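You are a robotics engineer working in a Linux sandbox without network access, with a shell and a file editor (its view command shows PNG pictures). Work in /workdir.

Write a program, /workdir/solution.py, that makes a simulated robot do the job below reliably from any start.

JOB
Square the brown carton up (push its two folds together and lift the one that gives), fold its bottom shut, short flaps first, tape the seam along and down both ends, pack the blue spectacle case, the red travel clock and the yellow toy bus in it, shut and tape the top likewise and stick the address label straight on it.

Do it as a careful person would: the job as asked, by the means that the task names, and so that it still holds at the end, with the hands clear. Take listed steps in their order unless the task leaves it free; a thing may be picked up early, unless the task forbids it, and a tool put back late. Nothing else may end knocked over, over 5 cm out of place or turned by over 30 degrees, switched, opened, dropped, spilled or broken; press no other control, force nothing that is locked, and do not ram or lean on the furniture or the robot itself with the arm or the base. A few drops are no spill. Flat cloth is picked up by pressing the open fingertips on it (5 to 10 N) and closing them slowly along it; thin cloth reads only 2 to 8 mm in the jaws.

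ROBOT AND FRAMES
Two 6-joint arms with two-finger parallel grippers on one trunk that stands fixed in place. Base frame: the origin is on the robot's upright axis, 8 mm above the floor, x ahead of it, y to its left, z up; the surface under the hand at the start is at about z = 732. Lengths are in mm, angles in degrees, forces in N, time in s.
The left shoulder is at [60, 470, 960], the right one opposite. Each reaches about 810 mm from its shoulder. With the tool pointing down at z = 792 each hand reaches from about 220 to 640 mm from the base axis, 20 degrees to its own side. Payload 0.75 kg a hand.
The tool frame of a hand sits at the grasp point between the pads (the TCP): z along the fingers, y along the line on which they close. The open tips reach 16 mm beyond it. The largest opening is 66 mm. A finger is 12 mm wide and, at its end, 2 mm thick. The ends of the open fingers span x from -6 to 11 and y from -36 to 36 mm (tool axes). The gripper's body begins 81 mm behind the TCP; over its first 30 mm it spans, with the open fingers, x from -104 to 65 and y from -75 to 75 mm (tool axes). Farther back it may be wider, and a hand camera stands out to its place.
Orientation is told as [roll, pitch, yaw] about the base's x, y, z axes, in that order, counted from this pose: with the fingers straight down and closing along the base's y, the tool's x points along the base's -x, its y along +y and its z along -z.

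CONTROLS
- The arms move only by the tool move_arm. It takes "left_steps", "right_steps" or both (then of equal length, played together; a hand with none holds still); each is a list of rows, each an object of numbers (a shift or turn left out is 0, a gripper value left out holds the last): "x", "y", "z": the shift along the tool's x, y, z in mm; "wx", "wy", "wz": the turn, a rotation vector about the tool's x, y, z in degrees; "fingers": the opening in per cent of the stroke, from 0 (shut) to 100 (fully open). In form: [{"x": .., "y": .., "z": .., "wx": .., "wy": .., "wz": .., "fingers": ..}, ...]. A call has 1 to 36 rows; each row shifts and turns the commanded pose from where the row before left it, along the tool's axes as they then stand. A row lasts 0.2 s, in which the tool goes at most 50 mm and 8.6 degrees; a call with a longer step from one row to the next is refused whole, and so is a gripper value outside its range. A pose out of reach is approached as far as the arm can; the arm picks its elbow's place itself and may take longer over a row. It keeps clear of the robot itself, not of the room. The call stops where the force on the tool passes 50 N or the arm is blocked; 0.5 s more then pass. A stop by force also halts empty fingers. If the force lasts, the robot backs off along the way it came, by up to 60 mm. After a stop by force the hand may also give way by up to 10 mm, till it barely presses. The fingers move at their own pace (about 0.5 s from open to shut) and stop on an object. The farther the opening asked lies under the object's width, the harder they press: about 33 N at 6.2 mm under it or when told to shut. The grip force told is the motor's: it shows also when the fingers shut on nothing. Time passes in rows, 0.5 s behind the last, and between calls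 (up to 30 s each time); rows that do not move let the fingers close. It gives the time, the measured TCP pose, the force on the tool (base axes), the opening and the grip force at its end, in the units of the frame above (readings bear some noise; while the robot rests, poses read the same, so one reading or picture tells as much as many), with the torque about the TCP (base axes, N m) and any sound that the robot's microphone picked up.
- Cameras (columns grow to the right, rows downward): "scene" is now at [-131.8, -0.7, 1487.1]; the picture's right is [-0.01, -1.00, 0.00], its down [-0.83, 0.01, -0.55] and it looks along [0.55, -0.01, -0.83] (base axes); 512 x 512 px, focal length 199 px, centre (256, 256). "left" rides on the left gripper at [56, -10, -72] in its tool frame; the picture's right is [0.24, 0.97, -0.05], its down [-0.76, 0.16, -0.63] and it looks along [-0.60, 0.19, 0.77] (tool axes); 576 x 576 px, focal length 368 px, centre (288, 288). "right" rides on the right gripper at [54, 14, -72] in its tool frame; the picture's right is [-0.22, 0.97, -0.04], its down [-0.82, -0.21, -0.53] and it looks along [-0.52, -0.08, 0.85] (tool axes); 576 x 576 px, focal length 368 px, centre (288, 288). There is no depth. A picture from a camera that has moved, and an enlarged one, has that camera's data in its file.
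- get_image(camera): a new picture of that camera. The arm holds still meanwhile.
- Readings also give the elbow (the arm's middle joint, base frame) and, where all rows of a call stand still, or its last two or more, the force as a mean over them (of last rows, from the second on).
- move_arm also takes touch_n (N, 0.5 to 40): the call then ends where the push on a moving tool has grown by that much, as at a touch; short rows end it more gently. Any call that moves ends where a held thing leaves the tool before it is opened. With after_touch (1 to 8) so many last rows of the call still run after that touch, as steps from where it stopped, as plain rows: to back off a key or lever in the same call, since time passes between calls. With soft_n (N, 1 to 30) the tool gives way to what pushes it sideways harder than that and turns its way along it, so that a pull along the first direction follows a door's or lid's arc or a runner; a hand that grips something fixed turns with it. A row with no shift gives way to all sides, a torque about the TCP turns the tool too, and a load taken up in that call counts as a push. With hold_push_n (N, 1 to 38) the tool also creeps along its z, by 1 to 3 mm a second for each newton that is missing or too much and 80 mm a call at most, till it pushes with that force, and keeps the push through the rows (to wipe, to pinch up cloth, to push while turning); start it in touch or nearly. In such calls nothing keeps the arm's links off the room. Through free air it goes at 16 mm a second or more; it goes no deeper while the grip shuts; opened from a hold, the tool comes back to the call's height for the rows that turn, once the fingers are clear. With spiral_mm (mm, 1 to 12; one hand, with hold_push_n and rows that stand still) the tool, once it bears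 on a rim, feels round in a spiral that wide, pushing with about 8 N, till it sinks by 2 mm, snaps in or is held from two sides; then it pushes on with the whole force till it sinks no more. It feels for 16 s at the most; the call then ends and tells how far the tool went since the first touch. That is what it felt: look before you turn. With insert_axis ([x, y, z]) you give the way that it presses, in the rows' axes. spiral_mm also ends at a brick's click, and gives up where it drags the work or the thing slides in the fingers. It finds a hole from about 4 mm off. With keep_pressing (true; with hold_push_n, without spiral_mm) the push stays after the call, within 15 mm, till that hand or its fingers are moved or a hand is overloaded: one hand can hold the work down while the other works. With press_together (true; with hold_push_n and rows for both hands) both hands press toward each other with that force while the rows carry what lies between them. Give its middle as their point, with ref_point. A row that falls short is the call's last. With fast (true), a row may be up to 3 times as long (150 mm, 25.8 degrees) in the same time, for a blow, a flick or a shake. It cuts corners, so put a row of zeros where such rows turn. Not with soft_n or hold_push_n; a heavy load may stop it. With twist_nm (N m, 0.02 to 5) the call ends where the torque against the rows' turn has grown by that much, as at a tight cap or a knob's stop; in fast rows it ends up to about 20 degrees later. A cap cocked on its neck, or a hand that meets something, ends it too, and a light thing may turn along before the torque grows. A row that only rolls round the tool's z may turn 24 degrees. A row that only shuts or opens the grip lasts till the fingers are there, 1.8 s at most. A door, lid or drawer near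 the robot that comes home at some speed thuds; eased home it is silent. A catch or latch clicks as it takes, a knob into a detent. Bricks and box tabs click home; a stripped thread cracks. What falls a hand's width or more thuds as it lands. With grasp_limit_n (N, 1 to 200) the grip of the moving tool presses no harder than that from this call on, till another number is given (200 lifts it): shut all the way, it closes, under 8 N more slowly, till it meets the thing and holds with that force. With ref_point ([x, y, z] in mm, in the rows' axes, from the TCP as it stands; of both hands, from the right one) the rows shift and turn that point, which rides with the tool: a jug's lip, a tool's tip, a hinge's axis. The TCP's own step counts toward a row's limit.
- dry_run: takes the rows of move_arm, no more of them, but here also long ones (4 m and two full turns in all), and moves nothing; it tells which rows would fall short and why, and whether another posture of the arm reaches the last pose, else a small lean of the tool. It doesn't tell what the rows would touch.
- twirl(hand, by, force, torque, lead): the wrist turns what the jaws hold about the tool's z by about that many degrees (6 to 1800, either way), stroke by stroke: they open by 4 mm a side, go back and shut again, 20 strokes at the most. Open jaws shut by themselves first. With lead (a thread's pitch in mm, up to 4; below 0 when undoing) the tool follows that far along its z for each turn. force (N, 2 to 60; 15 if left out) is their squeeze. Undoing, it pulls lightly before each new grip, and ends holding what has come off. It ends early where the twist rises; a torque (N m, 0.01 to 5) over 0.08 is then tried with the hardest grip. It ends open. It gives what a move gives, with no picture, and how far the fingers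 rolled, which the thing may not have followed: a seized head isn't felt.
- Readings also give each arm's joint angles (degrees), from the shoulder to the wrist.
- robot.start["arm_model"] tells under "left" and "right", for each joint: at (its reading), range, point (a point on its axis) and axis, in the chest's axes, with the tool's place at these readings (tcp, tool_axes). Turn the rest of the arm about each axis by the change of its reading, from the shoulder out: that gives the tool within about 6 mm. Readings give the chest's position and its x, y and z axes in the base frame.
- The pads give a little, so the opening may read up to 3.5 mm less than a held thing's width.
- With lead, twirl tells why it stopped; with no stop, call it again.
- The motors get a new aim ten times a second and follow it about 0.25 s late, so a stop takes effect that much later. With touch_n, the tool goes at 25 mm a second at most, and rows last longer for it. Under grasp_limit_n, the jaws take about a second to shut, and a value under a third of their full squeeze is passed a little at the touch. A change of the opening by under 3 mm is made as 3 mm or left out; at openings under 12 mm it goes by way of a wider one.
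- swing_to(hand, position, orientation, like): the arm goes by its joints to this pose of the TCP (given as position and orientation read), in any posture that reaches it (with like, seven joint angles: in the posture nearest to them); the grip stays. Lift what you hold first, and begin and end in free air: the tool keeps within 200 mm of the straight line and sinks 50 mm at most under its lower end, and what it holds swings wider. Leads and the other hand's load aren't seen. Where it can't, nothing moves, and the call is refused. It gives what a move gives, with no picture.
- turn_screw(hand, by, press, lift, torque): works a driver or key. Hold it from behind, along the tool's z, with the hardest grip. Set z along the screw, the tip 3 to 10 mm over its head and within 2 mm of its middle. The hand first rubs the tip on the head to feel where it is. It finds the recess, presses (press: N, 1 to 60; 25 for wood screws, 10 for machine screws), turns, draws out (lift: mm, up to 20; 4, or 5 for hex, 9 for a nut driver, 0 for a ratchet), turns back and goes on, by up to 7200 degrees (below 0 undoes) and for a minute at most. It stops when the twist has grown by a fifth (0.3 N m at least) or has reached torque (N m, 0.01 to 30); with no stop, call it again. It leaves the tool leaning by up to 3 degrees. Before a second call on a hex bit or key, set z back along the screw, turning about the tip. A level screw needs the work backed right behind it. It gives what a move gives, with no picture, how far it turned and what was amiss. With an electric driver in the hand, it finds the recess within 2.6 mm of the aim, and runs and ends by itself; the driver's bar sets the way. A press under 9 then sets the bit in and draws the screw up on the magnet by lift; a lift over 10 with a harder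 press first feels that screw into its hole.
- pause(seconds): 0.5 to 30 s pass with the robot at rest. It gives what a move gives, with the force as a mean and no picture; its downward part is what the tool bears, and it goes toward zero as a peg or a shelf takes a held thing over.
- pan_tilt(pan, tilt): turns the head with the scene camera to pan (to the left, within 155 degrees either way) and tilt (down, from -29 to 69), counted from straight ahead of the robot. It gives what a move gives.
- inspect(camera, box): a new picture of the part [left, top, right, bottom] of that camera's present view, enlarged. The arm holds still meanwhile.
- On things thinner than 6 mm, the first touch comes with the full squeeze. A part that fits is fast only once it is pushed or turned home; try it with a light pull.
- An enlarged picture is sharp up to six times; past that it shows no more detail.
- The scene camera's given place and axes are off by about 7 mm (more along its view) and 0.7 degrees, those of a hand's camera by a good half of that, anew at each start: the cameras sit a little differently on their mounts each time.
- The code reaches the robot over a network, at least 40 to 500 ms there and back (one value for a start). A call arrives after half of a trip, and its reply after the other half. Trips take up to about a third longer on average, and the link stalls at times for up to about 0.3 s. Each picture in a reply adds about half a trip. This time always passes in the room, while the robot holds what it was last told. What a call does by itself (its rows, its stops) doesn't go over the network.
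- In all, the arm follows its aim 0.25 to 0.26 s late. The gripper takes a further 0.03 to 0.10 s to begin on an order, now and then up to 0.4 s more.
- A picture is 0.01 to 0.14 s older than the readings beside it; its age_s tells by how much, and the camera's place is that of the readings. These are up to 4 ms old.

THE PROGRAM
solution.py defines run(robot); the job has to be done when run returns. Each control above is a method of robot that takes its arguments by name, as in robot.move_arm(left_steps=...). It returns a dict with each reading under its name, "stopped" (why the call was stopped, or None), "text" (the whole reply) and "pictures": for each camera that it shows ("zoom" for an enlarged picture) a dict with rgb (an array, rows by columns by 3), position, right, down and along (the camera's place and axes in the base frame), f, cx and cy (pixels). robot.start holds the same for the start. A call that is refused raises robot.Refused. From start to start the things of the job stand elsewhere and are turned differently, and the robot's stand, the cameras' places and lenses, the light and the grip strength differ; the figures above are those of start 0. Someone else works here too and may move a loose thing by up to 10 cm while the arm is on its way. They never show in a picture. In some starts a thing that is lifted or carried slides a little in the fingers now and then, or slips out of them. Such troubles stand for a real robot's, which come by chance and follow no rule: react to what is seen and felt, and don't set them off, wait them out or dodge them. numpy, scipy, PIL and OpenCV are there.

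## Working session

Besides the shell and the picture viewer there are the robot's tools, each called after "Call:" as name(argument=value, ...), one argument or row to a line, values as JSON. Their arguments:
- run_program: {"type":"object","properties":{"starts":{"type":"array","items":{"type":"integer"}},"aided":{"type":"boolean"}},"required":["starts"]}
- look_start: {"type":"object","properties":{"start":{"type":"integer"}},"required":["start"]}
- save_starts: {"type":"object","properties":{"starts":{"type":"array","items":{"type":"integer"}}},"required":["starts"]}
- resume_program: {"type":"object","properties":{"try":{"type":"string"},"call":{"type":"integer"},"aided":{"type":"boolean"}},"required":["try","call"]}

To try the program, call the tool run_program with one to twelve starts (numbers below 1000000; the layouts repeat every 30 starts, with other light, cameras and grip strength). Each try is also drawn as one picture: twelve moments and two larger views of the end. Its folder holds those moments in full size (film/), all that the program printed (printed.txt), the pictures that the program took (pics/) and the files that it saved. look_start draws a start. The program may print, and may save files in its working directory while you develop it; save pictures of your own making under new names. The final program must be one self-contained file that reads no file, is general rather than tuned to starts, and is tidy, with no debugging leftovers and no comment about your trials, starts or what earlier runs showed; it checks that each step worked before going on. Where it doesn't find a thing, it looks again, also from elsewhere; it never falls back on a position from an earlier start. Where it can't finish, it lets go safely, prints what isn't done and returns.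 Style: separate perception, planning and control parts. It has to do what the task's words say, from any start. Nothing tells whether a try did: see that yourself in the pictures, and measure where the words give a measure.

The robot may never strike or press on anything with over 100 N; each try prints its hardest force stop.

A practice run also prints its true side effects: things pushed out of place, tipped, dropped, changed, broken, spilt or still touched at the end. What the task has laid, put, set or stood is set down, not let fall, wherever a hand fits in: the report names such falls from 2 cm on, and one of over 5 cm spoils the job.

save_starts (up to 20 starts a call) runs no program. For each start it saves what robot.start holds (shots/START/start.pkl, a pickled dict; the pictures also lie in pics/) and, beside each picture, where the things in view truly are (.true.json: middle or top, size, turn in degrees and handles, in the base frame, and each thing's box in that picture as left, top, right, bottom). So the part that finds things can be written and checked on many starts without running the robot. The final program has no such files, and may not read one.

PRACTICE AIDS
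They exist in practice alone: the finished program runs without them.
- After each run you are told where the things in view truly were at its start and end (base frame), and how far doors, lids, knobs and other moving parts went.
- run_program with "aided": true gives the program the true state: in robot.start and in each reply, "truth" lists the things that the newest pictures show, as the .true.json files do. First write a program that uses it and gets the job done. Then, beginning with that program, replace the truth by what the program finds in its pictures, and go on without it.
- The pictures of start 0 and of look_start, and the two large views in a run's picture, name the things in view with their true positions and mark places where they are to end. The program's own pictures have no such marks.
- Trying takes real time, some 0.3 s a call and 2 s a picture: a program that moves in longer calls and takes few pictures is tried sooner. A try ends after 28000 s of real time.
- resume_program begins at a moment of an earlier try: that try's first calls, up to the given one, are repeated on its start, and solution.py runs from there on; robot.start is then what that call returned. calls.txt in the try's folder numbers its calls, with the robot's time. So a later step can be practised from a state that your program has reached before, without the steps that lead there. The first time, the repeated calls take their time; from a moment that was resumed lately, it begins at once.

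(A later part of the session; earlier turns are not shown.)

```bash
cd /workdir; bash dev/l.sh '119*' | sed 's/view PEEP<move//; s/push_through//'
```

```text
## 119_start11
resumed at 178
TARGET 92
#181 t=435 view bbf=-3 bw=106 lw=74 rw=74 [296,-152,852] -47 90
  carton q=0.27 len=2794 [297,-151,851] yaw -47.2 corner 74.1 [-1,-1,-3,0]
#182  L [233,-43,887] sf[0,0,-1] F[0,0,1] w0 R [490,-193,887] sf[0,0,-2] F[0,0,2] w0
#183 t=440  bbf=-3 bw=106 lw=74 rw=74 [296,-152,852] -47 90
#184  L [249,-55,887] sf[2,0,-1] F[-2,3,0] w0 R [473,-184,888] sf[-2,1,-2] F[4,1,1] w0
#185 t=443  bbf=-3 bw=94 lw=86 rw=86 [303,-166,852] -47 90
#186  L [256,-58,887] sf[0,1,-1] F[-2,3,0] w0 R [467,-180,888] sf[-1,0,-2] F[5,2,0] w0
#187 t=445  bbf=-3 bw=89 lbf=2 lw=91 rbf=2 rw=91 [308,-171,852] -48 90
#188  L [261,-61,887] sf[0,1,-1] F[-3,5,0] w0 R [462,-181,888] sf[-1,4,-2] F[3,-2,-2] w0
#189 t=447  bbf=-3 bw=83 lbf=6 lw=97 rbf=6 rw=97 [312,-178,852] -50 90
#190 bend_flaps L [228,-41,979] sf[-1,1,-3] F[-1,0,-2] w0 R [495,-199,976] sf[0,3,0] F[-4,-2,-1] w0
#193 t=461 view  [307,-169,852] -48 90
  carton q=0.29 len=3861 [307,-168,851] yaw -47.7 corner 90 [-1,-1,-3,2]
TARGET 104
#196 t=476 view bbf=-3 bw=90 lw=90 rw=90 [307,-169,852] -48 90
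  carton q=0.27 len=2674 [307,-168,851] yaw -47.7 corner 90 [-1,-1,-3,2]
#197  L [237,-56,885] sf[0,1,0] F[0,-1,1] w0 R [484,-186,886] sf[0,1,0] F[1,0,1] w0
#198 t=481  bbf=-3 bw=90 lw=90 rw=90 [307,-169,852] -48 90
#199  L [252,-67,887] sf[5,2,-1] F[-2,5,0] w0 R [469,-179,888] sf[-5,4,-2] F[4,1,0] w0
#200 t=483  bbf=-3 bw=89 lbf=5 lw=91 rbf=4 rw=91 [310,-173,852] -48 90
#201  L [257,-69,887] sf[4,1,-1] F[-3,4,1] w0 R [465,-179,888] sf[-5,6,-2] F[6,0,0] w0
#202 t=485  bbf=-3 bw=80 lbf=6 lw=100 rbf=6 rw=100 [317,-180,852] -49 90
#203  L [261,-71,887] sf[3,2,-1] F[-3,5,-1] w0 R [460,-176,888] sf[-4,6,-2] F[6,0,-1] w0
#204 t=487  bbf=-3 bw=71 lbf=8 lw=109 rbf=8 rw=109 [327,-187,852] -49 90
#205 bend_flaps L [233,-50,979] sf[-1,-2,-4] F[-1,-1,-1] w0 R [490,-188,976] sf[-1,0,0] F[-4,-2,-2] w0
#208 t=502 view  [312,-171,852] -46 90
  carton q=0.29 len=3899 [312,-171,851] yaw -46 corner 90.7 [-1,1,-3,1]
TARGET 116
#211 t=517 view bbf=-3 bw=89 lw=91 rw=91 [312,-171,852] -46 90
  carton q=0.27 len=2652 [312,-170,851] yaw -46.2 corner 90.7 [-1,1,-3,1]
#212  L [238,-59,887] sf[0,0,-1] F[0,0,1] w0 R [491,-182,886] sf[-2,1,0] F[1,0,1] w0
#213 t=522  bbf=-3 bw=89 lw=91 rw=91 [312,-171,852] -46 90
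#214  L [253,-70,888] sf[5,1,-2] F[-3,3,-1] w0 R [474,-175,887] sf[-5,4,-1] F[4,1,0] w0
#215 t=525  bbf=-3 bw=87 lbf=5 lw=93 rbf=4 rw=93 [315,-176,852] -47 90
#216  L [261,-74,888] sf[5,1,-2] F[-4,5,0] w0 R [467,-173,887] sf[-6,5,-2] F[6,0,-2] w0
#217 t=527  bbf=-3 bw=74 lbf=7 lw=106 rbf=7 rw=106 [328,-186,852] -48 90
#218  L [268,-78,887] sf[6,2,-2] F[-6,7,0] w0 R [461,-173,887] sf[-7,9,-1] F[7,-2,0] w0
#219 t=529  bbf=-3 bw=65 fbf=-2 lbf=12 lw=115 rbf=11 rw=115 [338,-193,852] -48 90
#220  L [268,-79,887] sf[6,2,-1] F[-5,7,0] w0 R [460,-173,887] sf[-7,9,-1] F[7,-1,-1] w0
#221 t=531  bbf=-3 bw=65 fbf=-3 lbf=12 lw=115 rbf=11 rw=115 [338,-193,852] -48 90
#222  L [268,-79,887] sf[6,2,-1] F[-6,7,0] w0 R [460,-172,887] sf[-6,8,-1] F[7,-2,0] w0
#223 t=533  bbf=-3 bw=65 fbf=-3 lbf=12 lw=115 rbf=11 rw=115 [338,-193,852] -48 90
#224  L [268,-79,887] sf[6,2,-1] F[-5,6,0] w0 R [459,-171,887] sf[-6,7,-1] F[6,-2,-1] w0
#225 t=535  bbf=-4 bw=64 fbf=-3 lbf=13 lw=116 rbf=12 rw=116 [338,-193,852] -48 90
#226 bend_flaps L [234,-56,978] sf[-1,-1,-3] F[0,0,-1] w0 R [496,-185,976] sf[-2,2,0] F[-4,-2,-1] w0
#229 t=550 view  [316,-172,852] -45 90
  carton q=0.29 len=3956 [316,-171,851] yaw -44.5 corner 90.8 [-2,-1,-3,1]
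TARGET 128
#232 t=566 view bbf=-4 bw=89 lw=91 rw=91 [316,-172,852] -45 90
  carton q=0.26 len=2483 [316,-171,851] yaw -44.5 corner 90.8 [-2,-1,-3,1]
#233  L [240,-63,888] sf[0,1,-2] F[-1,-1,1] w0 R [495,-177,886] sf[-3,0,-1] F[1,0,2] w0
#234 t=571  bbf=-4 bw=89 lw=91 rw=91 [316,-172,852] -45 90
#235  L [256,-73,888] sf[3,2,-2] F[-3,5,0] w0 R [479,-173,889] sf[-7,5,-3] F[5,1,1] w0
#236 t=573  bbf=-4 bw=88 lbf=5 lw=92 rbf=4 rw=92 [319,-177,852] -45 90
#237  L [265,-79,888] sf[6,3,-2] F[-4,6,-1] w0 R [468,-171,888] sf[-7,8,-3] F[6,0,0] w0
#238 t=575  bbf=-4 bw=70 lbf=9 lw=110 rbf=10 rw=110 [337,-192,852] -46 90
#239  L [265,-79,888] sf[6,3,-2] F[-4,6,0] w0 R [468,-171,888] sf[-7,8,-3] F[6,0,-1] w0
#240 t=577  bbf=-4 bw=70 lbf=9 lw=110 rbf=10 rw=110 [337,-192,852] -46 90
#241  L [265,-79,888] sf[6,3,-2] F[-4,6,0] w0 R [468,-171,888] sf[-7,8,-3] F[5,-1,0] w0
#242 t=579  bbf=-4 bw=70 lbf=9 lw=110 rbf=10 rw=110 [337,-192,852] -46 90
#243  L [265,-79,888] sf[6,3,-2] F[-4,6,0] w0 R [465,-170,890] sf[-4,7,-4] F[2,-3,-2] w0
#244 t=581  bbf=-4 bw=68 lbf=10 lw=112 rbf=10 rw=112 [339,-193,853] -46 90
#245  L [271,-86,887] sf[11,4,-1] F[-7,9,1] w0 R [461,-171,888] sf[-12,13,-2] F[9,-2,-1] w0
#246 t=583  bbf=-6 bw=61 fbf=-5 lbf=15 lw=119 rbf=14 rw=119 [349,-200,852] -44 90
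#247  L [271,-86,887] sf[11,4,-1] F[-8,9,2] w0 R [460,-170,888] sf[-11,13,-2] F[8,-4,-1] w0
#248 t=585  bbf=-6 bw=60 fbf=-5 lbf=16 lw=120 rbf=15 rw=120 [349,-199,852] -44 90
#249 bend_flaps L [236,-59,979] sf[-2,0,-4] F[0,-1,0] w0 R [500,-182,978] sf[-2,3,-2] F[-4,-2,-1] w0
#252 t=600 view  [317,-173,852] -44 90
  carton q=0.29 len=3975 [318,-172,851] yaw -43.5 corner 90.2 [-2,-1,-5,4]
== trial done #252 t=600
```

```bash
cd /workdir; cat > tmp/e.py <<'EOF'
import sys; sys.path.insert(0,'/workdir/dev')
from sub import *
sub('j_','''def plan_shearing(carton, boxes, corner):
    """The hands push on the end walls along a diagonal of the open tube, till its corner has some angle."""
    def spots(shape):
        along = np.copysign(40, corner - carton.corner)
        return {side: shape.hinge(k).at((along, -BOARD - 2, -12)) for side, k in SHORT_FLAPS.items()}
''','''def plan_shearing(carton, boxes, beyond):
    """The hands push on the end walls along the open tube's longer diagonal, till it is so far beyond square."""
    def spots(shape):
        return {side: shape.hinge(k).at((40 * sense, -BOARD - 5, -12)) for side, k in SHORT_FLAPS.items()}
''')
sub('j_','''    first, last = spots(carton), spots(carton._replace(corner=corner))
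''','''    sense = np.copysign(1, 90 - carton.corner)
    first, last = spots(carton), spots(carton._replace(corner=90 + sense * beyond))
''')
sub('q_','''    def fold_singly(self):''','''    def set_square(self):
        """An open tube that has sprung back askew would wedge its flaps."""
        for beyond in (2, 8, 30):
            carton = self.scene.carton
            if not carton.under and abs(carton.corner - 90) > 4 + beyond / 6 and carton.flaps.max() < 60:
                self.bend_flaps(functools.partial(plan_shearing, beyond=beyond), closing_slacks, {})

    def fold_singly(self):''')
sub('q_','''so that they stay down."""
        rests''','''so that they stay down."""
        self.set_square()
        rests''')
sub('q_','''        if self.scene.carton.corner < 70:
            self.fold_singly()
''','')
sub('q_','''        if angles.min() < 35:
            self.fold_singly()''','''        if angles.min() < 35:
            self.set_square()
            self.fold_singly()''')
EOF
python3 tmp/e.py; bash dev/l.sh '116_start5' square_up | cut -c1-170;  python3 dev/mont.py 3 500 $(ls runs/116_start5/p1[012]*.png | tail -6)
```

```text
## 116_start5
== square_up done #72 t=164
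#75 t=179 view bw=98 rw=82 [360,-261,747] -89 0
  carton q=0.35 len=3806 [357,-261,748] yaw -89.3 corner 81.6 [0,0,0,0]
site [395,-150,-44]
#78 t=200 view bw=98 lw=82 rw=82 [360,-261,747] -89 0
  carton q=0.33 len=2928 [357,-261,748] yaw -89.3 corner 81.7 [0,0,0,0]
#79 carry_by_flap R [281,-282,895] sf[0,0,1] F[-1,-2,0] w50
#80 grasp R [282,-282,896] sf[-1,0,0] F[-1,-1,0] w3
#81 carry_by_flap R [280,-282,1021] sf[1,-1,1] F[2,0,-2] w2
#83 set_down R [452,-107,966] sf[0,1,-2] F[3,3,1] w2
#84 set_down R [452,-107,964] sf[0,1,-5] F[3,3,1] w2
#85 set_down R [452,-107,957] sf[0,1,-3] F[3,4,1] w2
#86 set_down R [452,-107,953] sf[-1,1,-4] F[3,3,2] w2
#87 release R [453,-107,952] sf[-1,1,-3] F[3,3,2] w2
#88 release R [452,-107,952] sf[-1,1,-3] F[2,1,0] w40
#89 withdraw R [453,-107,1009] sf[-1,1,0] F[-3,-3,-1] w40
#91 t=230 view rw=74 [332,-182,867] -45 90
  carton q=0.32 len=3537 [332,-180,866] yaw -45 corner 74.1 [-2,0,0,0]
== stand_up done #91 t=230
#94 t=249 view bw=106 lw=74 rw=74 [332,-182,867] -45 90
  carton q=0.31 len=2534 [332,-180,866] yaw -45 corner 74.1 [-2,0,0,0]
#95 push_through L [277,-77,956] sf[1,0,2] F[0,0,1] w0 R [503,-217,961] sf[1,-2,-4] F[4,1,0] w0
#96 push_through L [286,-86,958] sf[1,0,2] F[-2,4,-1] w0 R [497,-211,961] sf[-1,1,-2] F[4,2,0] w0
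#97 push_through L [286,-86,950] sf[0,1,0] F[1,-4,1] w0 R [496,-211,946] sf[0,1,4] F[5,2,0] w0
#98 push_through L [298,-103,948] sf[5,1,1] F[-7,7,0] w0 R [483,-199,950] sf[-4,6,-1] F[6,-1,1] w0
#99 push_through L [285,-103,935] sf[14,5,-2] F[-4,-3,4] w44 R [489,-203,940] sf[-4,4,-4] F[5,-1,7] w44
#100 push_through L [296,-96,922] sf[1,0,-3] F[-6,-2,5] w64 R [487,-207,924] sf[-1,7,-1] F[8,-3,6] w64
#101 push_through L [297,-96,910] sf[2,-3,1] F[-12,9,7] w64 R [488,-210,914] sf[-5,12,0] F[12,-3,9] w64
#102 push_through L [299,-98,909] sf[1,-1,-9] F[-9,6,15] w64 R [490,-212,906] sf[-7,15,-3] F[9,-4,10] w64
#103 push_through L [300,-98,909] sf[0,-1,-9] F[-11,7,14] w64 R [490,-212,906] sf[-7,15,-3] F[10,-4,13] w64
#104 push_through L [300,-98,909] sf[0,-1,-9] F[-12,6,16] w64 R [490,-212,906] sf[-7,14,-3] F[11,-3,12] w64
#105 push_through L [300,-98,909] sf[0,-1,-9] F[-12,0,18] w64 R [491,-212,906] sf[-8,15,-3] F[12,-4,15] w64
#106 push_through L [300,-101,907] sf[7,9,-31] F[-6,7,27] w65 R [492,-215,905] sf[-16,10,-27] F[7,-4,21] w65
#107 push_through L [278,-77,980] sf[0,0,3] F[0,1,-1] w0 R [505,-220,984] sf[-1,2,-1] F[-4,-1,-2] w0
#110 t=283 view lbf=4 lw=94 [335,-9,903] -69 100
#111 t=283 view lbf=4 lw=94 [335,-9,903] -69 100
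  carton q=0.14 len=3928 NONE
#112 t=283 view lbf=4 lw=94 [335,-9,903] -69 100
#113 t=283 view lbf=4 lw=94 [335,-9,903] -69 100
  carton q=0.14 len=3495 NONE
#117 t=316 view lbf=4 lw=94 [335,-9,903] -69 100
#118 t=316 view lbf=4 lw=94 [335,-9,903] -69 100
  carton q=0.15 len=3165 NONE
#122 t=336 view lbf=4 lw=94 [335,-9,903] -69 100
#123 t=336 view lbf=4 lw=94 [335,-9,903] -69 100
  carton q=0.12 len=3510 NONE
  File "solution.py",line 3507,in run
  File "solution.py",line 2390,in attempts
  File "solution.py",line 3149,in fold_shut
  File "solution.py",line 3128,in fold_short_flaps
  File "solution.py",line 2390,in attempts
  File "solution.py",line 3112,in pinch_short_flaps
  File "solution.py",line 3099,in bend_flaps
  File "solution.py",line 2503,in find_carton
<run_path>.Trouble: the carton is not to be seen in the shape that it should have

PRINT FAILED shut_bottom #126 Trouble('the carton is not to be seen in the shape that it should have')
```

View /workdir/tmp/m.png

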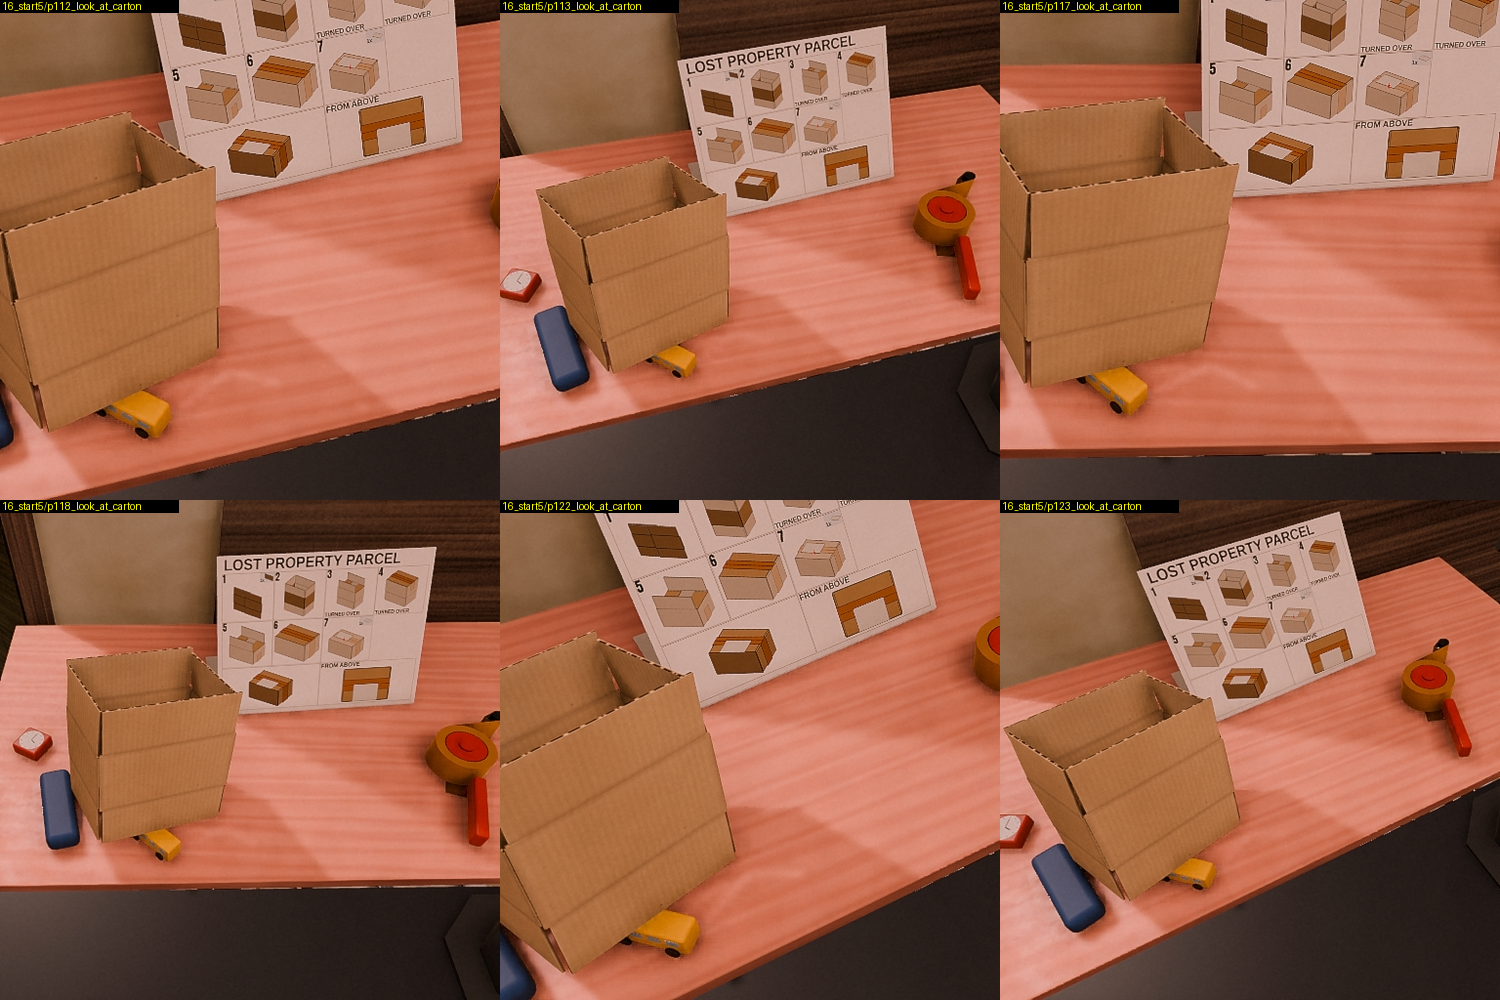

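```bash
cd /workdir; cat > tmp/e.py <<'EOF'
import sys; sys.path.insert(0,'/workdir/dev')
from sub import *
sub('q_','''                self.rig.move(step=9, **{side: way[:max(index - 1, 1)][::-1] for side, way in ways.items()})
''','''                self.rig.move(step=9, **{side: [goal._replace(width=None) for goal in way[:max(index - 1, 1)][::-1]]
                                         for side, way in ways.items()})
''')
EOF
python3 tmp/e.py; bash dev/s.sh '116_start6' spread_flaps | cut -c1-170 | head -40;  python3 dev/mont.py 3 500 $(ls runs/116_start6/p3*.png | grep -v look_at_carton | tail -22 | head -6); ls runs/116_start6/p3*.png | tail -24 | xargs -n1 basename | tr '\n' ' '
```

```text
## 116_start6
== spread_flaps done #318 t=870
#319 t=870 view look<look_for  [457,-44,786] -46 90
fits [np.float64(1.28)]
found spectacle case ([569,212,750],59,np.float64(1.28))
#321 t=880 view is_gone<straddle [457,-44,786] -46 90
there 0.58 325
#322 straddle L [580,208,764] sf[-11,5,-21] F[-1,0,12] w66
#323 withdraw L [569,213,825] sf[0,0,-2] F[1,0,-3] w66
PRINT Once more,since a finger came down on the spectacle case.
#325 t=890 view look<look_for  [457,-44,786] -46 90
fits [None]
found spectacle case None
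#326 t=890 view look<look_for  [457,-44,786] -46 90
fits [None]
found spectacle case None
#327 t=890 view look<look_for  [457,-44,786] -46 90
fits [None]
found spectacle case None
#328 t=890 view look<look_for  [457,-44,786] -46 90
fits [None]
found spectacle case None
#332 t=898 view look<look_for  [457,-44,786] -46 90
fits [None]
found spectacle case None
#333 t=898 view look<look_for  [457,-44,786] -46 90
fits [None]
found spectacle case None
#337 t=904 view look<look_for  [457,-44,786] -46 90
fits [None]
found spectacle case None
#338 t=904 view look<look_for  [457,-44,786] -46 90
fits [None]
found spectacle case None
#343 hand view
fits [np.float64(0.93)]
found spectacle case ([676,346,749],134,np.float64(0.93))
#345 t=918 view is_gone<straddle [457,-44,786] -46 90
there 0.07 339
PRINT Once more,since the spectacle case is not where it was.
p319_look.png p321_is_gone.png p325_look.png p326_look.png p327_look.png p328_look.png p332_look.png p333_look.png p337_look.png p338_look.png p343_hand.png p345_is_gone.png p348_look.png p349_look.png p350_look.png p351_look.png p355_look.png p356_look.png p360_look.png p361_look.png p366_hand.png p368_hand.png p370_hand.png p372_hand.png 
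```

```bash
cd /workdir; python3 dev/mont.py 3 520 runs/116_start6/{p319_look,p321_is_gone,p325_look}.png; cat src/k_plan_pack.py; cd dev; python3 - <<'EOF'
import pickle
for n in ('p319_look','p321_is_gone','p325_look'):
    d=pickle.load(open(f'/workdir/runs/116_start6/{n}.pkl','rb'))
    print(n,{k:v for k,v in d['truth'].items() if 'spect' in k})
EOF
grep -n '^32[0-4]' ../runs/116_start6/calls.txt | cut -c1-300
```

```text
# ======================================================================================
# Planning: packing and labelling
# ======================================================================================

# Each item's place across the carton and over the table, and the cant that lets the hand past the walls.
# The case and the bus lie side by side, the clock on both of them.
PACKED = {CASE: (21, 18, 8), BUS: (-36, 12, -14), CLOCK: (-6, 46, 0)}
PACKING_LEANS = (20, 24, 28, 31)


def packing_places(thing, lean):
    """How far right of the carton's middle the leaning hand has room, and the item is to lie.

    The case goes right up to the end wall, out of the left flap's way."""
    hand = max(1.7 * lean - 31, 8)
    return hand, LENGTH / 2 - thing.size[0] / 2 if thing.kind is CASE else hand


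def packed_pose(carton, thing, lean):
    """Where an item is let go. The hand is wider than the carton, and would wedge if it sank below the rim."""
    y, z, cant = PACKED[thing.kind]
    z += 0.8 * (lean - PACKING_LEANS[0]) * bool(cant)
    return carton.base @ Pose(vec(packing_places(thing, lean)[1], y, z), rot_x(cant))


def packing_grasp(thing, lean):
    return item_grasp(thing, lean).shifted(np.subtract(*packing_places(thing, lean)) * EX)


def packing_way(carton, thing, lean):
    """The left hand's poses from above the flaps down to an item's place."""
    tool = packed_pose(carton, thing, lean) @ packing_grasp(thing, lean)
    inside = tool.shifted(-12 * (thing.kind is CASE) * carton.base.R[:, 0])
    return [raised('left', inside, 195), raised('left', inside, 120), inside.shifted(30 * UP), tool]


def packing_slack(carton, boxes, thing, lean):
    return Room('left', boxes).slack(packing_way(carton, thing, lean)[2:])


def plan_packing(scene, thing):
    """The item, turned as the left hand is to take it, and the hand's lean."""
    room = room_for_item(scene, thing)

    def slacks(option):
        yield not is_under_label(scene, thing)
        yield room.slack(from_above(option[0].pose @ packing_grasp(*option)), 6)
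        yield packing_slack(scene.carton, scene.fixtures(), *option)

    return best_of(((alike, lean) for lean in PACKING_LEANS for alike in thing.turns()), least(slacks))


def while_packing(scene, site):
    return scene.imagined(site._replace(flaps=vec(SPREAD, 0, SPREAD, 0)))


def hemmed_in(scene, site):
    """The items that can be moved now, but could not be picked up with the open carton at a site."""
    then = while_packing(scene, site)
    return [thing.kind for thing in scene.lying(ITEMS) if not plan_item_grasp(then, thing)
            and (plan_aside(scene, thing, then) if plan_item_grasp(scene, thing) else plan_pull(scene, thing))]


LABEL_HELD = 17.0                   # how much of the label's free end is between the fingers
LABEL_PLACE = upright(0, 20, BOARD, 0)      # in the rim's frame
HELD_LABEL = Load([Box(upright(0, 0, 0, 0), vec(-45, -30, 0), vec(45, 30, 115))], 0.0, TIP, TIP)


class LabelGrip(namedtuple('LabelGrip', 'turn lean roll')):
    """How the left hand pinches the label's free end. That end is stiff, so the leaning fingers hold it a little high."""

    def poses(self, label, shifts):
        axes = tool_axes(0, self.lean, self.roll) @ rot_y(self.turn)
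        return [label @ tip_pose((LABEL_HELD - LABEL_LENGTH / 2 + x, 0, z), axes) for x, z in shifts]

    def taking(self, scene):
        label = scene.things[LABEL].pose.shifted(FEEDER_HEIGHT * UP)
        return self.poses(label, ((-40, 40), (-36, -1), (0, -1), (0, 5), (-10, 16), (-20, 80)))

    def laying(self, place):
        """From above and then in an arc about the label's far end, which comes down first."""
        free = LABEL_LENGTH - LABEL_HELD
        arc = [(free * (1 - cos(angle)), free * sin(angle) + 2) for angle in (30, 20, 10, 3)]
        return self.poses(place, [(arc[0][0], 100)] + arc)

    def leaving(self, place):
        return self.poses(place, ((0, 5), (-30, 5), (-45, 20), (-60, 70)))


def plan_label(scene, carton, boxes):
    at_feeder = Room('left', [box for box in boxes if box.pose is not scene.feeder.pose] + [carton.box, scene.top()], 30)

    def slacks(grip):
        yield at_feeder.slack(grip.taking(scene))
        yield laying_slack(carton, boxes, grip)

    return best_of((LabelGrip(*values) for values in around(either_way(45, 15), (65, 58), (90, -90))), least(slacks))


def laying_slack(carton, boxes, grip):
    place = carton.rim @ LABEL_PLACE
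    return Room('left', boxes, 0).slack(grip.laying(place) + grip.leaving(place))


def plan_smoothing(carton, boxes):
    """Tool axes with which both right fingertips reach all over the label."""
    room = Room('right', boxes, 50)
    spots = (carton.rim @ LABEL_PLACE).at(np.outer((-0.5, 0.5), LABEL_LENGTH * EX))
    return best_of((tool_axes(carton.base.yaw + 180 - turn, lean, roll) for turn, (lean, roll) in
                    around((0, 25), ((15, 180), (45, 0), (25, 180)))),
                   lambda axes: room.slack([tip_pose(spot, axes) for spot in spots]))


def filling_slacks(scene, carton, boxes):
    """What has to hold for the carton to be packed, shut and taped where it stands."""
    spread = carton._replace(flaps=vec(SPREAD, 0, SPREAD, 0))
    yield from site_slacks(scene, spread, boxes)
    yield best_of(PACKING_LEANS, lambda lean: packing_slack(carton, boxes, scene.things[CASE], lean)).slack
    yield plan_spreading(carton, boxes).slack
    yield from closing_slacks(scene, spread, boxes)


def labelling_slacks(scene, carton, boxes):
    yield from site_slacks(scene, carton, boxes)
    yield plan_smoothing(carton, boxes).slack
    yield plan_label(scene, carton, boxes).slack


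p319_look {'blue spectacle case': {'name': 'blue spectacle case', 'centre': [570.0, 219.0, 751.0], 'size': [160.0, 58.0, 35.0], 'yaw': 59.0, 'tilt': 0, 'foot_top_z': [734.0, 769.0]}}
p321_is_gone {'blue spectacle case': {'name': 'blue spectacle case', 'centre': [570.0, 219.0, 751.0], 'size': [160.0, 58.0, 35.0], 'yaw': 59.0, 'tilt': 0, 'foot_top_z': [734.0, 769.0]}}
p325_look {'blue spectacle case': {'name': 'blue spectacle case', 'centre': [243.0, 444.0, 1034.0], 'size': [160.0, 58.0, 35.0], 'yaw': 4.0, 'tilt': 61, 'foot_top_z': [953.0, 1115.0]}}
320:320 880.0 s move_arm
321:321 880.3 s inspect
322:322 884.1 s move_arm
323:323 886.1 s move_arm
324:324 890.3 s move_arm
```

View /workdir/tmp/m.png

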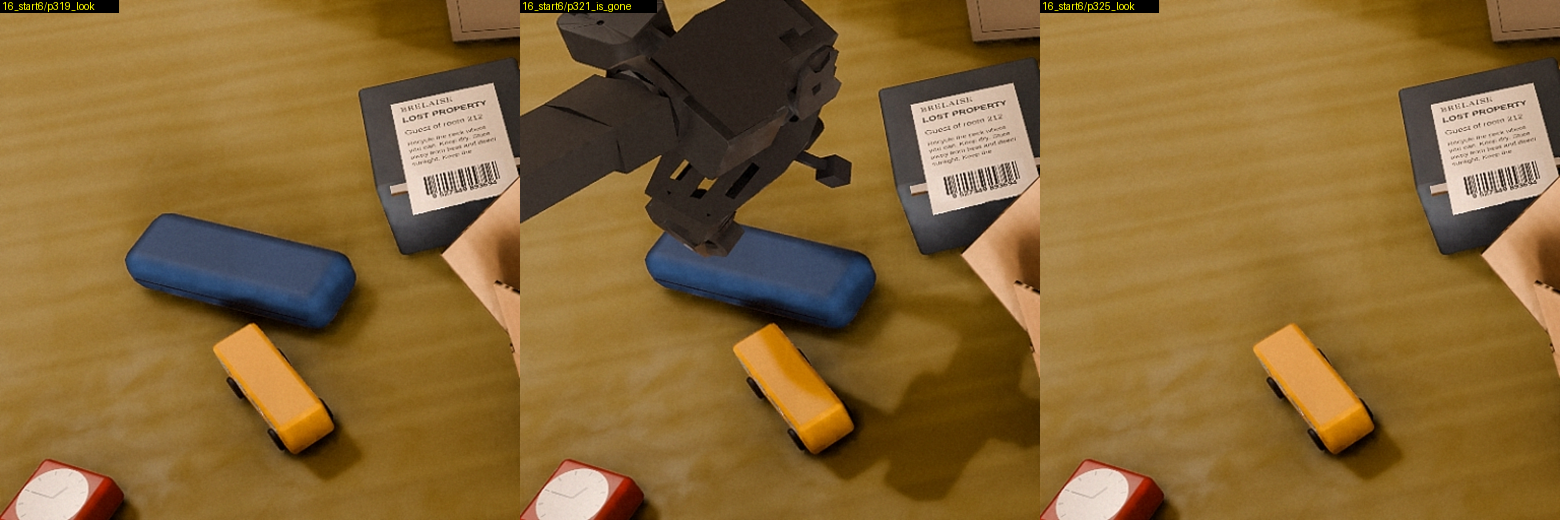

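```bash
cd /workdir; grep -c 'came down on' runs/*/log.txt | grep -v ':0' | tr '\n' ' '; echo; grep -h 'came down on' runs/*/log.txt | sort | uniq -c; echo; grep -B1 'grasp L.*w5[0-9]\|grasp L.*w6[0-9]' runs/{09,10,11}*/log.txt | grep -v '^--' | sed 's/runs.//; s/.log.txt.#[0-9]*//' | paste - - | awk '{print $1,$4,$5,$6,"|",$12,$13,$14}' | tail -60
```

```text
runs/071_start22/log.txt:5 runs/077_start21/log.txt:12 runs/083_start0/log.txt:13 runs/089_start22/log.txt:1 runs/090_start26/log.txt:1 runs/103_start18/log.txt:1 runs/116_start6/log.txt:1 
      2 <run_path>.Trouble: a finger came down on the tape gun
      1 <run_path>.Trouble: a finger came down on the toy bus
      1 PRINT FAILED put_gun_back #236 Trouble('a finger came down on the tape gun')
      1 PRINT FAILED square_up #143 Trouble('a finger came down on the toy bus')
      1 PRINT FAILED tape_bottom #214 Trouble('a finger came down on the tape gun')
      1 PRINT Once more, since a finger came down on the spectacle case.
     16 PRINT Once more, since a finger came down on the tape gun.
     10 PRINT Once more, since a finger came down on the toy bus.
      1 PRINT Once more, since a finger came down on the travel clock.

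099_start5 [354,197,757] sf[-1,1,0] F[0,0,0] | sf[-1,1,1] F[1,1,3] w56
103_start15 [313,-77,756] sf[3,1,0] F[1,0,1] | sf[3,1,1] F[1,-2,6] w52
103_start19 [350,153,760] sf[-1,0,-1] F[1,0,0] | sf[-1,1,-1] F[0,0,2] w50
103_start19 [472,270,756] sf[-2,1,-3] F[1,0,1] | sf[-3,1,-3] F[0,0,2] w52
103_start20 [437,26,760] sf[1,2,0] F[0,0,0] | sf[1,2,1] F[0,0,2] w52
103_start23 [394,141,756] sf[-1,4,0] F[0,0,1] | sf[-1,4,0] F[-1,1,1] w51
103_start23 [523,227,750] sf[0,1,1] F[0,1,1] | sf[0,0,1] F[-1,1,2] w52
103_start24 [453,61,755] sf[1,-1,1] F[0,0,0] | sf[2,-1,1] F[-2,3,2] w53
103_start24 [525,269,755] sf[0,0,1] F[1,0,0] | sf[-1,0,1] F[1,1,6] w53
103_start24 [444,222,750] sf[0,-1,0] F[0,1,1] | sf[0,0,0] F[0,1,2] w57
103_start25 [370,8,741] sf[4,1,1] F[0,1,0] | sf[4,1,1] F[-2,2,2] w54
103_start27 [588,146,745] sf[0,0,-1] F[0,0,1] | sf[0,1,-1] F[-1,1,1] w54
103_start28 [429,283,741] sf[1,-1,1] F[-1,0,0] | sf[2,0,1] F[-2,1,2] w57
103_start28 [307,233,734] sf[0,-2,1] F[0,2,2] | sf[0,-2,1] F[-1,2,5] w53
103_start29 [700,211,755] sf[2,-1,3] F[-4,3,2] | sf[1,1,2] F[-4,2,2] w54
103_start9 [567,117,757] sf[-1,2,2] F[0,-1,2] | sf[-1,2,2] F[3,-1,8] w54
103_start9 [349,-22,751] sf[0,0,2] F[1,0,0] | sf[1,-2,3] F[0,3,2] w53
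103_start9 [451,242,760] sf[-2,0,-2] F[0,0,1] | sf[-1,0,-1] F[0,0,2] w52
103_start9 [456,150,753] sf[2,1,-1] F[0,0,1] | sf[2,2,-1] F[0,0,6] w53
112_start15 [313,-75,755] sf[4,0,1] F[0,0,0] | sf[4,1,1] F[1,-1,5] w51
112_start15 [405,173,757] sf[1,2,0] F[2,0,1] | sf[1,3,0] F[0,-1,5] w52
112_start17 [341,106,765] sf[-1,2,-1] F[0,0,0] | sf[-1,2,0] F[0,1,2] w54
112_start17 [412,337,765] sf[0,0,-1] F[0,0,1] | sf[0,0,-1] F[0,-1,4] w54
112_start17 [493,275,760] sf[0,0,-2] F[0,1,2] | sf[0,0,-2] F[0,0,2] w58
112_start18 [375,220,759] sf[0,2,-2] F[0,0,1] | sf[0,2,-2] F[-1,0,3] w54
112_start18 [570,144,750] sf[3,0,1] F[-2,1,1] | sf[3,0,1] F[-3,2,1] w55
112_start20 [438,22,756] sf[3,1,3] F[-1,2,0] | sf[3,1,3] F[-2,3,2] w52
112_start24 [453,60,755] sf[1,0,1] F[0,-1,0] | sf[1,0,1] F[-2,1,5] w53
112_start24 [527,255,755] sf[2,-1,1] F[-1,0,1] | sf[2,0,0] F[-2,0,2] w53
112_start24 [444,221,752] sf[0,-1,-2] F[0,0,1] | sf[0,-1,-2] F[-1,0,2] w57
112_start25 [373,12,740] sf[2,-2,2] F[0,2,1] | sf[1,-1,2] F[0,2,4] w54
112_start27 [586,148,745] sf[3,-1,1] F[-4,2,4] | sf[0,0,0] F[-1,0,1] w54
112_start29 [700,211,754] sf[1,-2,4] F[-5,2,0] | sf[1,-2,4] F[-4,2,1] w54
112_start29 [407,328,753] sf[1,2,-1] F[0,0,0] | sf[0,1,1] F[0,0,1] w52
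112_start5 [349,176,756] sf[1,2,2] F[0,1,1] | sf[1,2,2] F[0,0,3] w55
112_start5 [520,251,751] sf[1,4,1] F[0,0,1] | sf[1,4,2] F[-1,0,1] w56
112_start8 [427,34,736] sf[4,0,4] F[-2,3,0] | sf[4,0,4] F[-3,4,1] w53
112_start8 [564,260,745] sf[1,1,2] F[-1,1,1] | sf[0,2,1] F[-1,0,1] w52
116_start10 [391,147,758] sf[2,0,0] F[-1,0,0] | sf[2,1,1] F[-1,2,2] w55
116_start10 [521,253,752] sf[1,0,1] F[-1,1,1] | sf[1,0,1] F[-1,1,1] w53
116_start11 [357,38,742] sf[1,1,0] F[0,0,1] | sf[1,1,0] F[-1,2,3] w53
116_start11 [418,181,740] sf[2,-2,2] F[0,0,1] | sf[1,0,2] F[0,0,1] w53
116_start11 [483,66,735] sf[2,0,1] F[-2,2,1] | sf[1,1,1] F[-2,1,3] w52
116_start15 [329,-110,758] sf[3,0,1] F[0,0,1] | sf[4,0,1] F[-1,2,2] w54
116_start15 [382,179,759] sf[3,2,0] F[1,-1,1] | sf[3,2,0] F[-1,0,5] w52
116_start15 [580,38,750] sf[3,0,3] F[-3,3,1] | sf[1,0,3] F[-4,5,2] w59
116_start16 [684,214,746] sf[0,3,-4] F[-1,1,0] | sf[-1,2,-3] F[-4,2,2] w55
116_start20 [371,26,759] sf[1,1,0] F[0,1,1] | sf[2,0,1] F[-2,2,2] w52
116_start20 [383,309,761] sf[-1,0,-1] F[0,0,2] | sf[0,-1,0] F[-1,-1,1] w52
116_start20 [423,178,753] sf[2,1,1] F[0,1,2] | sf[1,2,1] F[1,0,2] w51
116_start21 [328,207,758] sf[0,2,1] F[1,1,1] | sf[0,2,1] F[1,0,1] w50
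116_start21 [401,103,753] sf[1,1,-1] F[-2,2,2] | sf[1,1,-1] F[-2,2,1] w51
116_start25 [369,11,739] sf[5,-1,2] F[-2,2,1] | sf[4,0,2] F[-2,4,2] w54
116_start25 [492,203,746] sf[1,1,1] F[-2,3,1] | sf[1,1,1] F[-3,2,2] w50
116_start25 [352,329,740] sf[3,0,2] F[-1,0,0] | sf[3,0,2] F[-1,1,2] w54
116_start29 [700,209,755] sf[1,2,2] F[-2,0,1] | sf[0,3,2] F[-2,0,0] w54
116_start29 [412,327,753] sf[0,0,-1] F[0,1,1] | sf[-1,0,-1] F[-1,0,2] w52
116_start8 [430,35,741] sf[2,0,0] F[0,1,1] | sf[2,0,2] F[-2,4,1] w54
116_start8 [568,264,747] sf[0,0,0] F[-2,1,2] | sf[-1,0,0] F[-2,2,3] w52
116_start8 [454,332,741] sf[3,-2,0] F[-2,1,0] | sf[2,-1,0] F[-2,2,4] w53
```

```bash
cd /workdir; cat src/c_picture.py | sed -n 60,178p; grep -n 'def item_grasp' -B2 -A32 src/i_plan_steps.py
```

```text
    padded = np.resize(flat, (len(flat) // 4096 + 1, min(len(flat) + 1, 4096), 2))
    values = cv2.remap(np.asarray(image, np.float32), padded, None, cv2.INTER_LINEAR, borderMode=cv2.BORDER_REPLICATE)
    return values.reshape(-1, *image.shape[2:])[:len(flat)].reshape(np.shape(pixels)[:-1] + image.shape[2:])


def grid(*ranges):
    return np.stack(np.meshgrid(*ranges, indexing='ij'), -1).reshape(-1, len(ranges))


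def steps(reach, step):
    """Values from -reach to reach."""
    count = int(round(reach / step))
    return np.arange(-count, count + 1) * float(step)


def finger_outline(picture, tool, width):
    """Points (tool axes) on the free outline of the fingertips, with their outward normals in the picture."""
    points, normals = [], []
    body = [tool.at(box_corners(*block)) for block in HAND_BLOCKS[:3]]
    for side in (1, -1):
        hull = finger_hull(width, side, 28)
        pixels = picture.project(tool.at(hull))
        order = cv2.convexHull(pixels.astype(np.float32), returnPoints=False).ravel()
        others = picture.cover(body + [tool.at(finger_hull(width, -side, 65))], 2)
        for a, b in zip(order, np.roll(order, -1)):
            along = pixels[b] - pixels[a]
            if max(hull[a, 2], hull[b, 2]) < TIP[2] or norm(along) < 3:
                continue
            normal = unit((along[1], -along[0]))
            normal *= np.sign(normal @ (pixels[a] - pixels.mean(0)))
            for share in np.linspace(0, 1, int(norm(along) / 2) + 2)[1:-1]:
                pixel = pixels[a] + share * along
                if picture.holds(pixel, 20) and not sample(others, pixel + normal):
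                    points.append(hull[a] + share * (hull[b] - hull[a]))
                    normals.append(normal)
    return np.array(points), np.array(normals)


def find_fingers(picture, tool, width, reach=28):
    """Match the outline of the dark fingers; gives its points, their pixels and normals, or None."""
    points, normals = finger_outline(picture, tool, width)
    if len(points) < 20:
        return None
    bright = cv2.GaussianBlur(picture.rgb.max(2).astype(np.float32), (0, 0), 0.7)
    level = np.log(bright + 12)
    pixels = picture.project(tool.at(points))
    span = steps(reach * picture.scale(tool.p), 1)
    shifts = grid(span, span)
    moved = pixels + shifts[:, None]
    score = np.clip(sample(level, moved + 1.5 * normals) - sample(level, moved - 1.5 * normals), -0.4, 0.4).mean(1)
    if score.max() < 0.27:
        return None
    pixels = moved[score.argmax()]
    profile = sample(bright, pixels[:, None] + normals[:, None] * steps(2.5, 0.5)[:, None])
    inside, outside = profile[:, :3].mean(1), profile[:, -3:].mean(1)
    clear = outside > 1.5 * inside + 10
    dark_share = ((outside - profile.mean(1))[clear] / (outside - inside)[clear]).clip(0, 1)
    pixels = pixels[clear] + normals[clear] * (5.5 * (dark_share - 0.5))[:, None]
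    return (points[clear], pixels, normals[clear]) if clear.sum() >= 14 else None


class Calibration:
    """The errors of the scene camera's mounting and of the joints' zeros, and the table's height.

    They are fitted to the fingertips as seen in pictures and to touches on the table."""

    SPREAD = np.concatenate([[7, 7, 7, 0.7, 0.7, 0.7], [1, 0.7, 0.7, 2, 2, 2] * 2])

    def __init__(self):
        self.errors = np.zeros(18)
        self.table = 738.0      # a rough guess till the first touch
        self.sightings, self.touches = [], []

    @property
    def camera(self):
        return self.errors[:6]

    def joints(self, side, errors=None):
        errors = self.errors if errors is None else errors
        return errors[6:12] if side == 'left' else errors[12:18]

    def see_fingers(self, picture, side, q, width):
        tool = Kinematics(side).forward(q + self.joints(side))
        found = find_fingers(picture.corrected(self.camera), tool, width)
        if found is not None:
            self.sightings.append((Picture(None, picture.camera, picture.focal, picture.centre), side, q, *found))
        return found is not None

    def touch(self, side, q):
        """Take in a touch from above. One that lies well over the others was on some thing, and is left out."""
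        self.touches.append((side, q))
        heights = self._tip_heights(self.errors)
        self.touches = list(itertools.compress(self.touches, heights < heights.min() + 15))
        self.solve()

    def _tip_heights(self, errors):
        heights = []
        for side, q in self.touches:
            tool = Kinematics(side).forward(q + self.joints(side, errors))
            heights.append(tool.at(np.vstack([finger_hull(0, s, 20) for s in (1, -1)]))[:, 2].min())
        return np.array(heights)

    def _misfit(self, errors):
        parts = [errors / self.SPREAD * 0.5]
        for picture, side, q, points, pixels, normals in self.sightings:
            tool = Kinematics(side).forward(q + self.joints(side, errors))
            off = ((picture.corrected(errors).project(tool.at(points)) - pixels) * normals).sum(1)
            parts.append(off / picture.scale(tool.p) * np.sqrt(8 / len(off)))
        if self.touches:
            heights = self._tip_heights(errors)
            parts.append(heights - heights.mean())
        return np.concatenate(parts)

    def solve(self):
        self.errors = least_squares(self._misfit, self.errors, loss='soft_l1', f_scale=0.7, x_scale=self.SPREAD).x
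        if self.touches:
            self.table = float(np.median(self._tip_heights(self.errors)))


170-
171-
172:def item_grasp(thing, lean, cant=0.0):
173-    """The tool's pose, in an item's frame, that takes it across its width."""
174-    axes = rot_x(cant) @ tool_axes(0, lean)
175-    height = max({CASE: 12.0, BUS: 20.0, CLOCK: 6.0}[thing.kind], 3 + 35 * abs(sin(cant)) + 5 * abs(sin(lean)))
176-    return tip_pose(height * UP + 9 * axes[:, 2] * (1, 1, 0), axes)
177-
178-
179-def room_for_item(scene, thing):
180-    return Room('left', scene.boxes(but=[thing.kind]) + [scene.carton.box, scene.top(12)])
181-
182-
183-def is_under_label(scene, thing):
184-    return scene.overhang.distance(thing.outline() + 60 * UP).min() < 2
185-
186-
187-def plan_item_grasp(scene, thing):
188-    """Any grasp, in the item's frame, with which the left hand can pick it up."""
189-    if is_under_label(scene, thing):
190-        return Choice(None, 0.0)
191-    room = room_for_item(scene, thing)
192-    grasps = (thing.pose.inverse() @ alike.pose @ item_grasp(thing, *tilt)
193-              for tilt in around(either_way(40, 10), either_way(10, 10)) for alike in thing.turns())
194-    return best_of(grasps, lambda grasp: room.slack(from_above(thing.pose @ grasp), 6))
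195-
196-
197-def resting_slacks(scene, thing, gap):
198-    """What has to hold for a thing to lie on the table, apart from the rest and in view."""
199-    blocks, points = Blocks(scene.boxes(but=[thing.key]) + [scene.carton.box]), thing.outline()
200-    yield scene.edge_distance(points).min() / 30 - 0.5
201-    yield blocks.gaps(points).min() / gap - 0.6
202-    yield blocks.hide(EYE, points).mean() < 0.2
203-
204-
```

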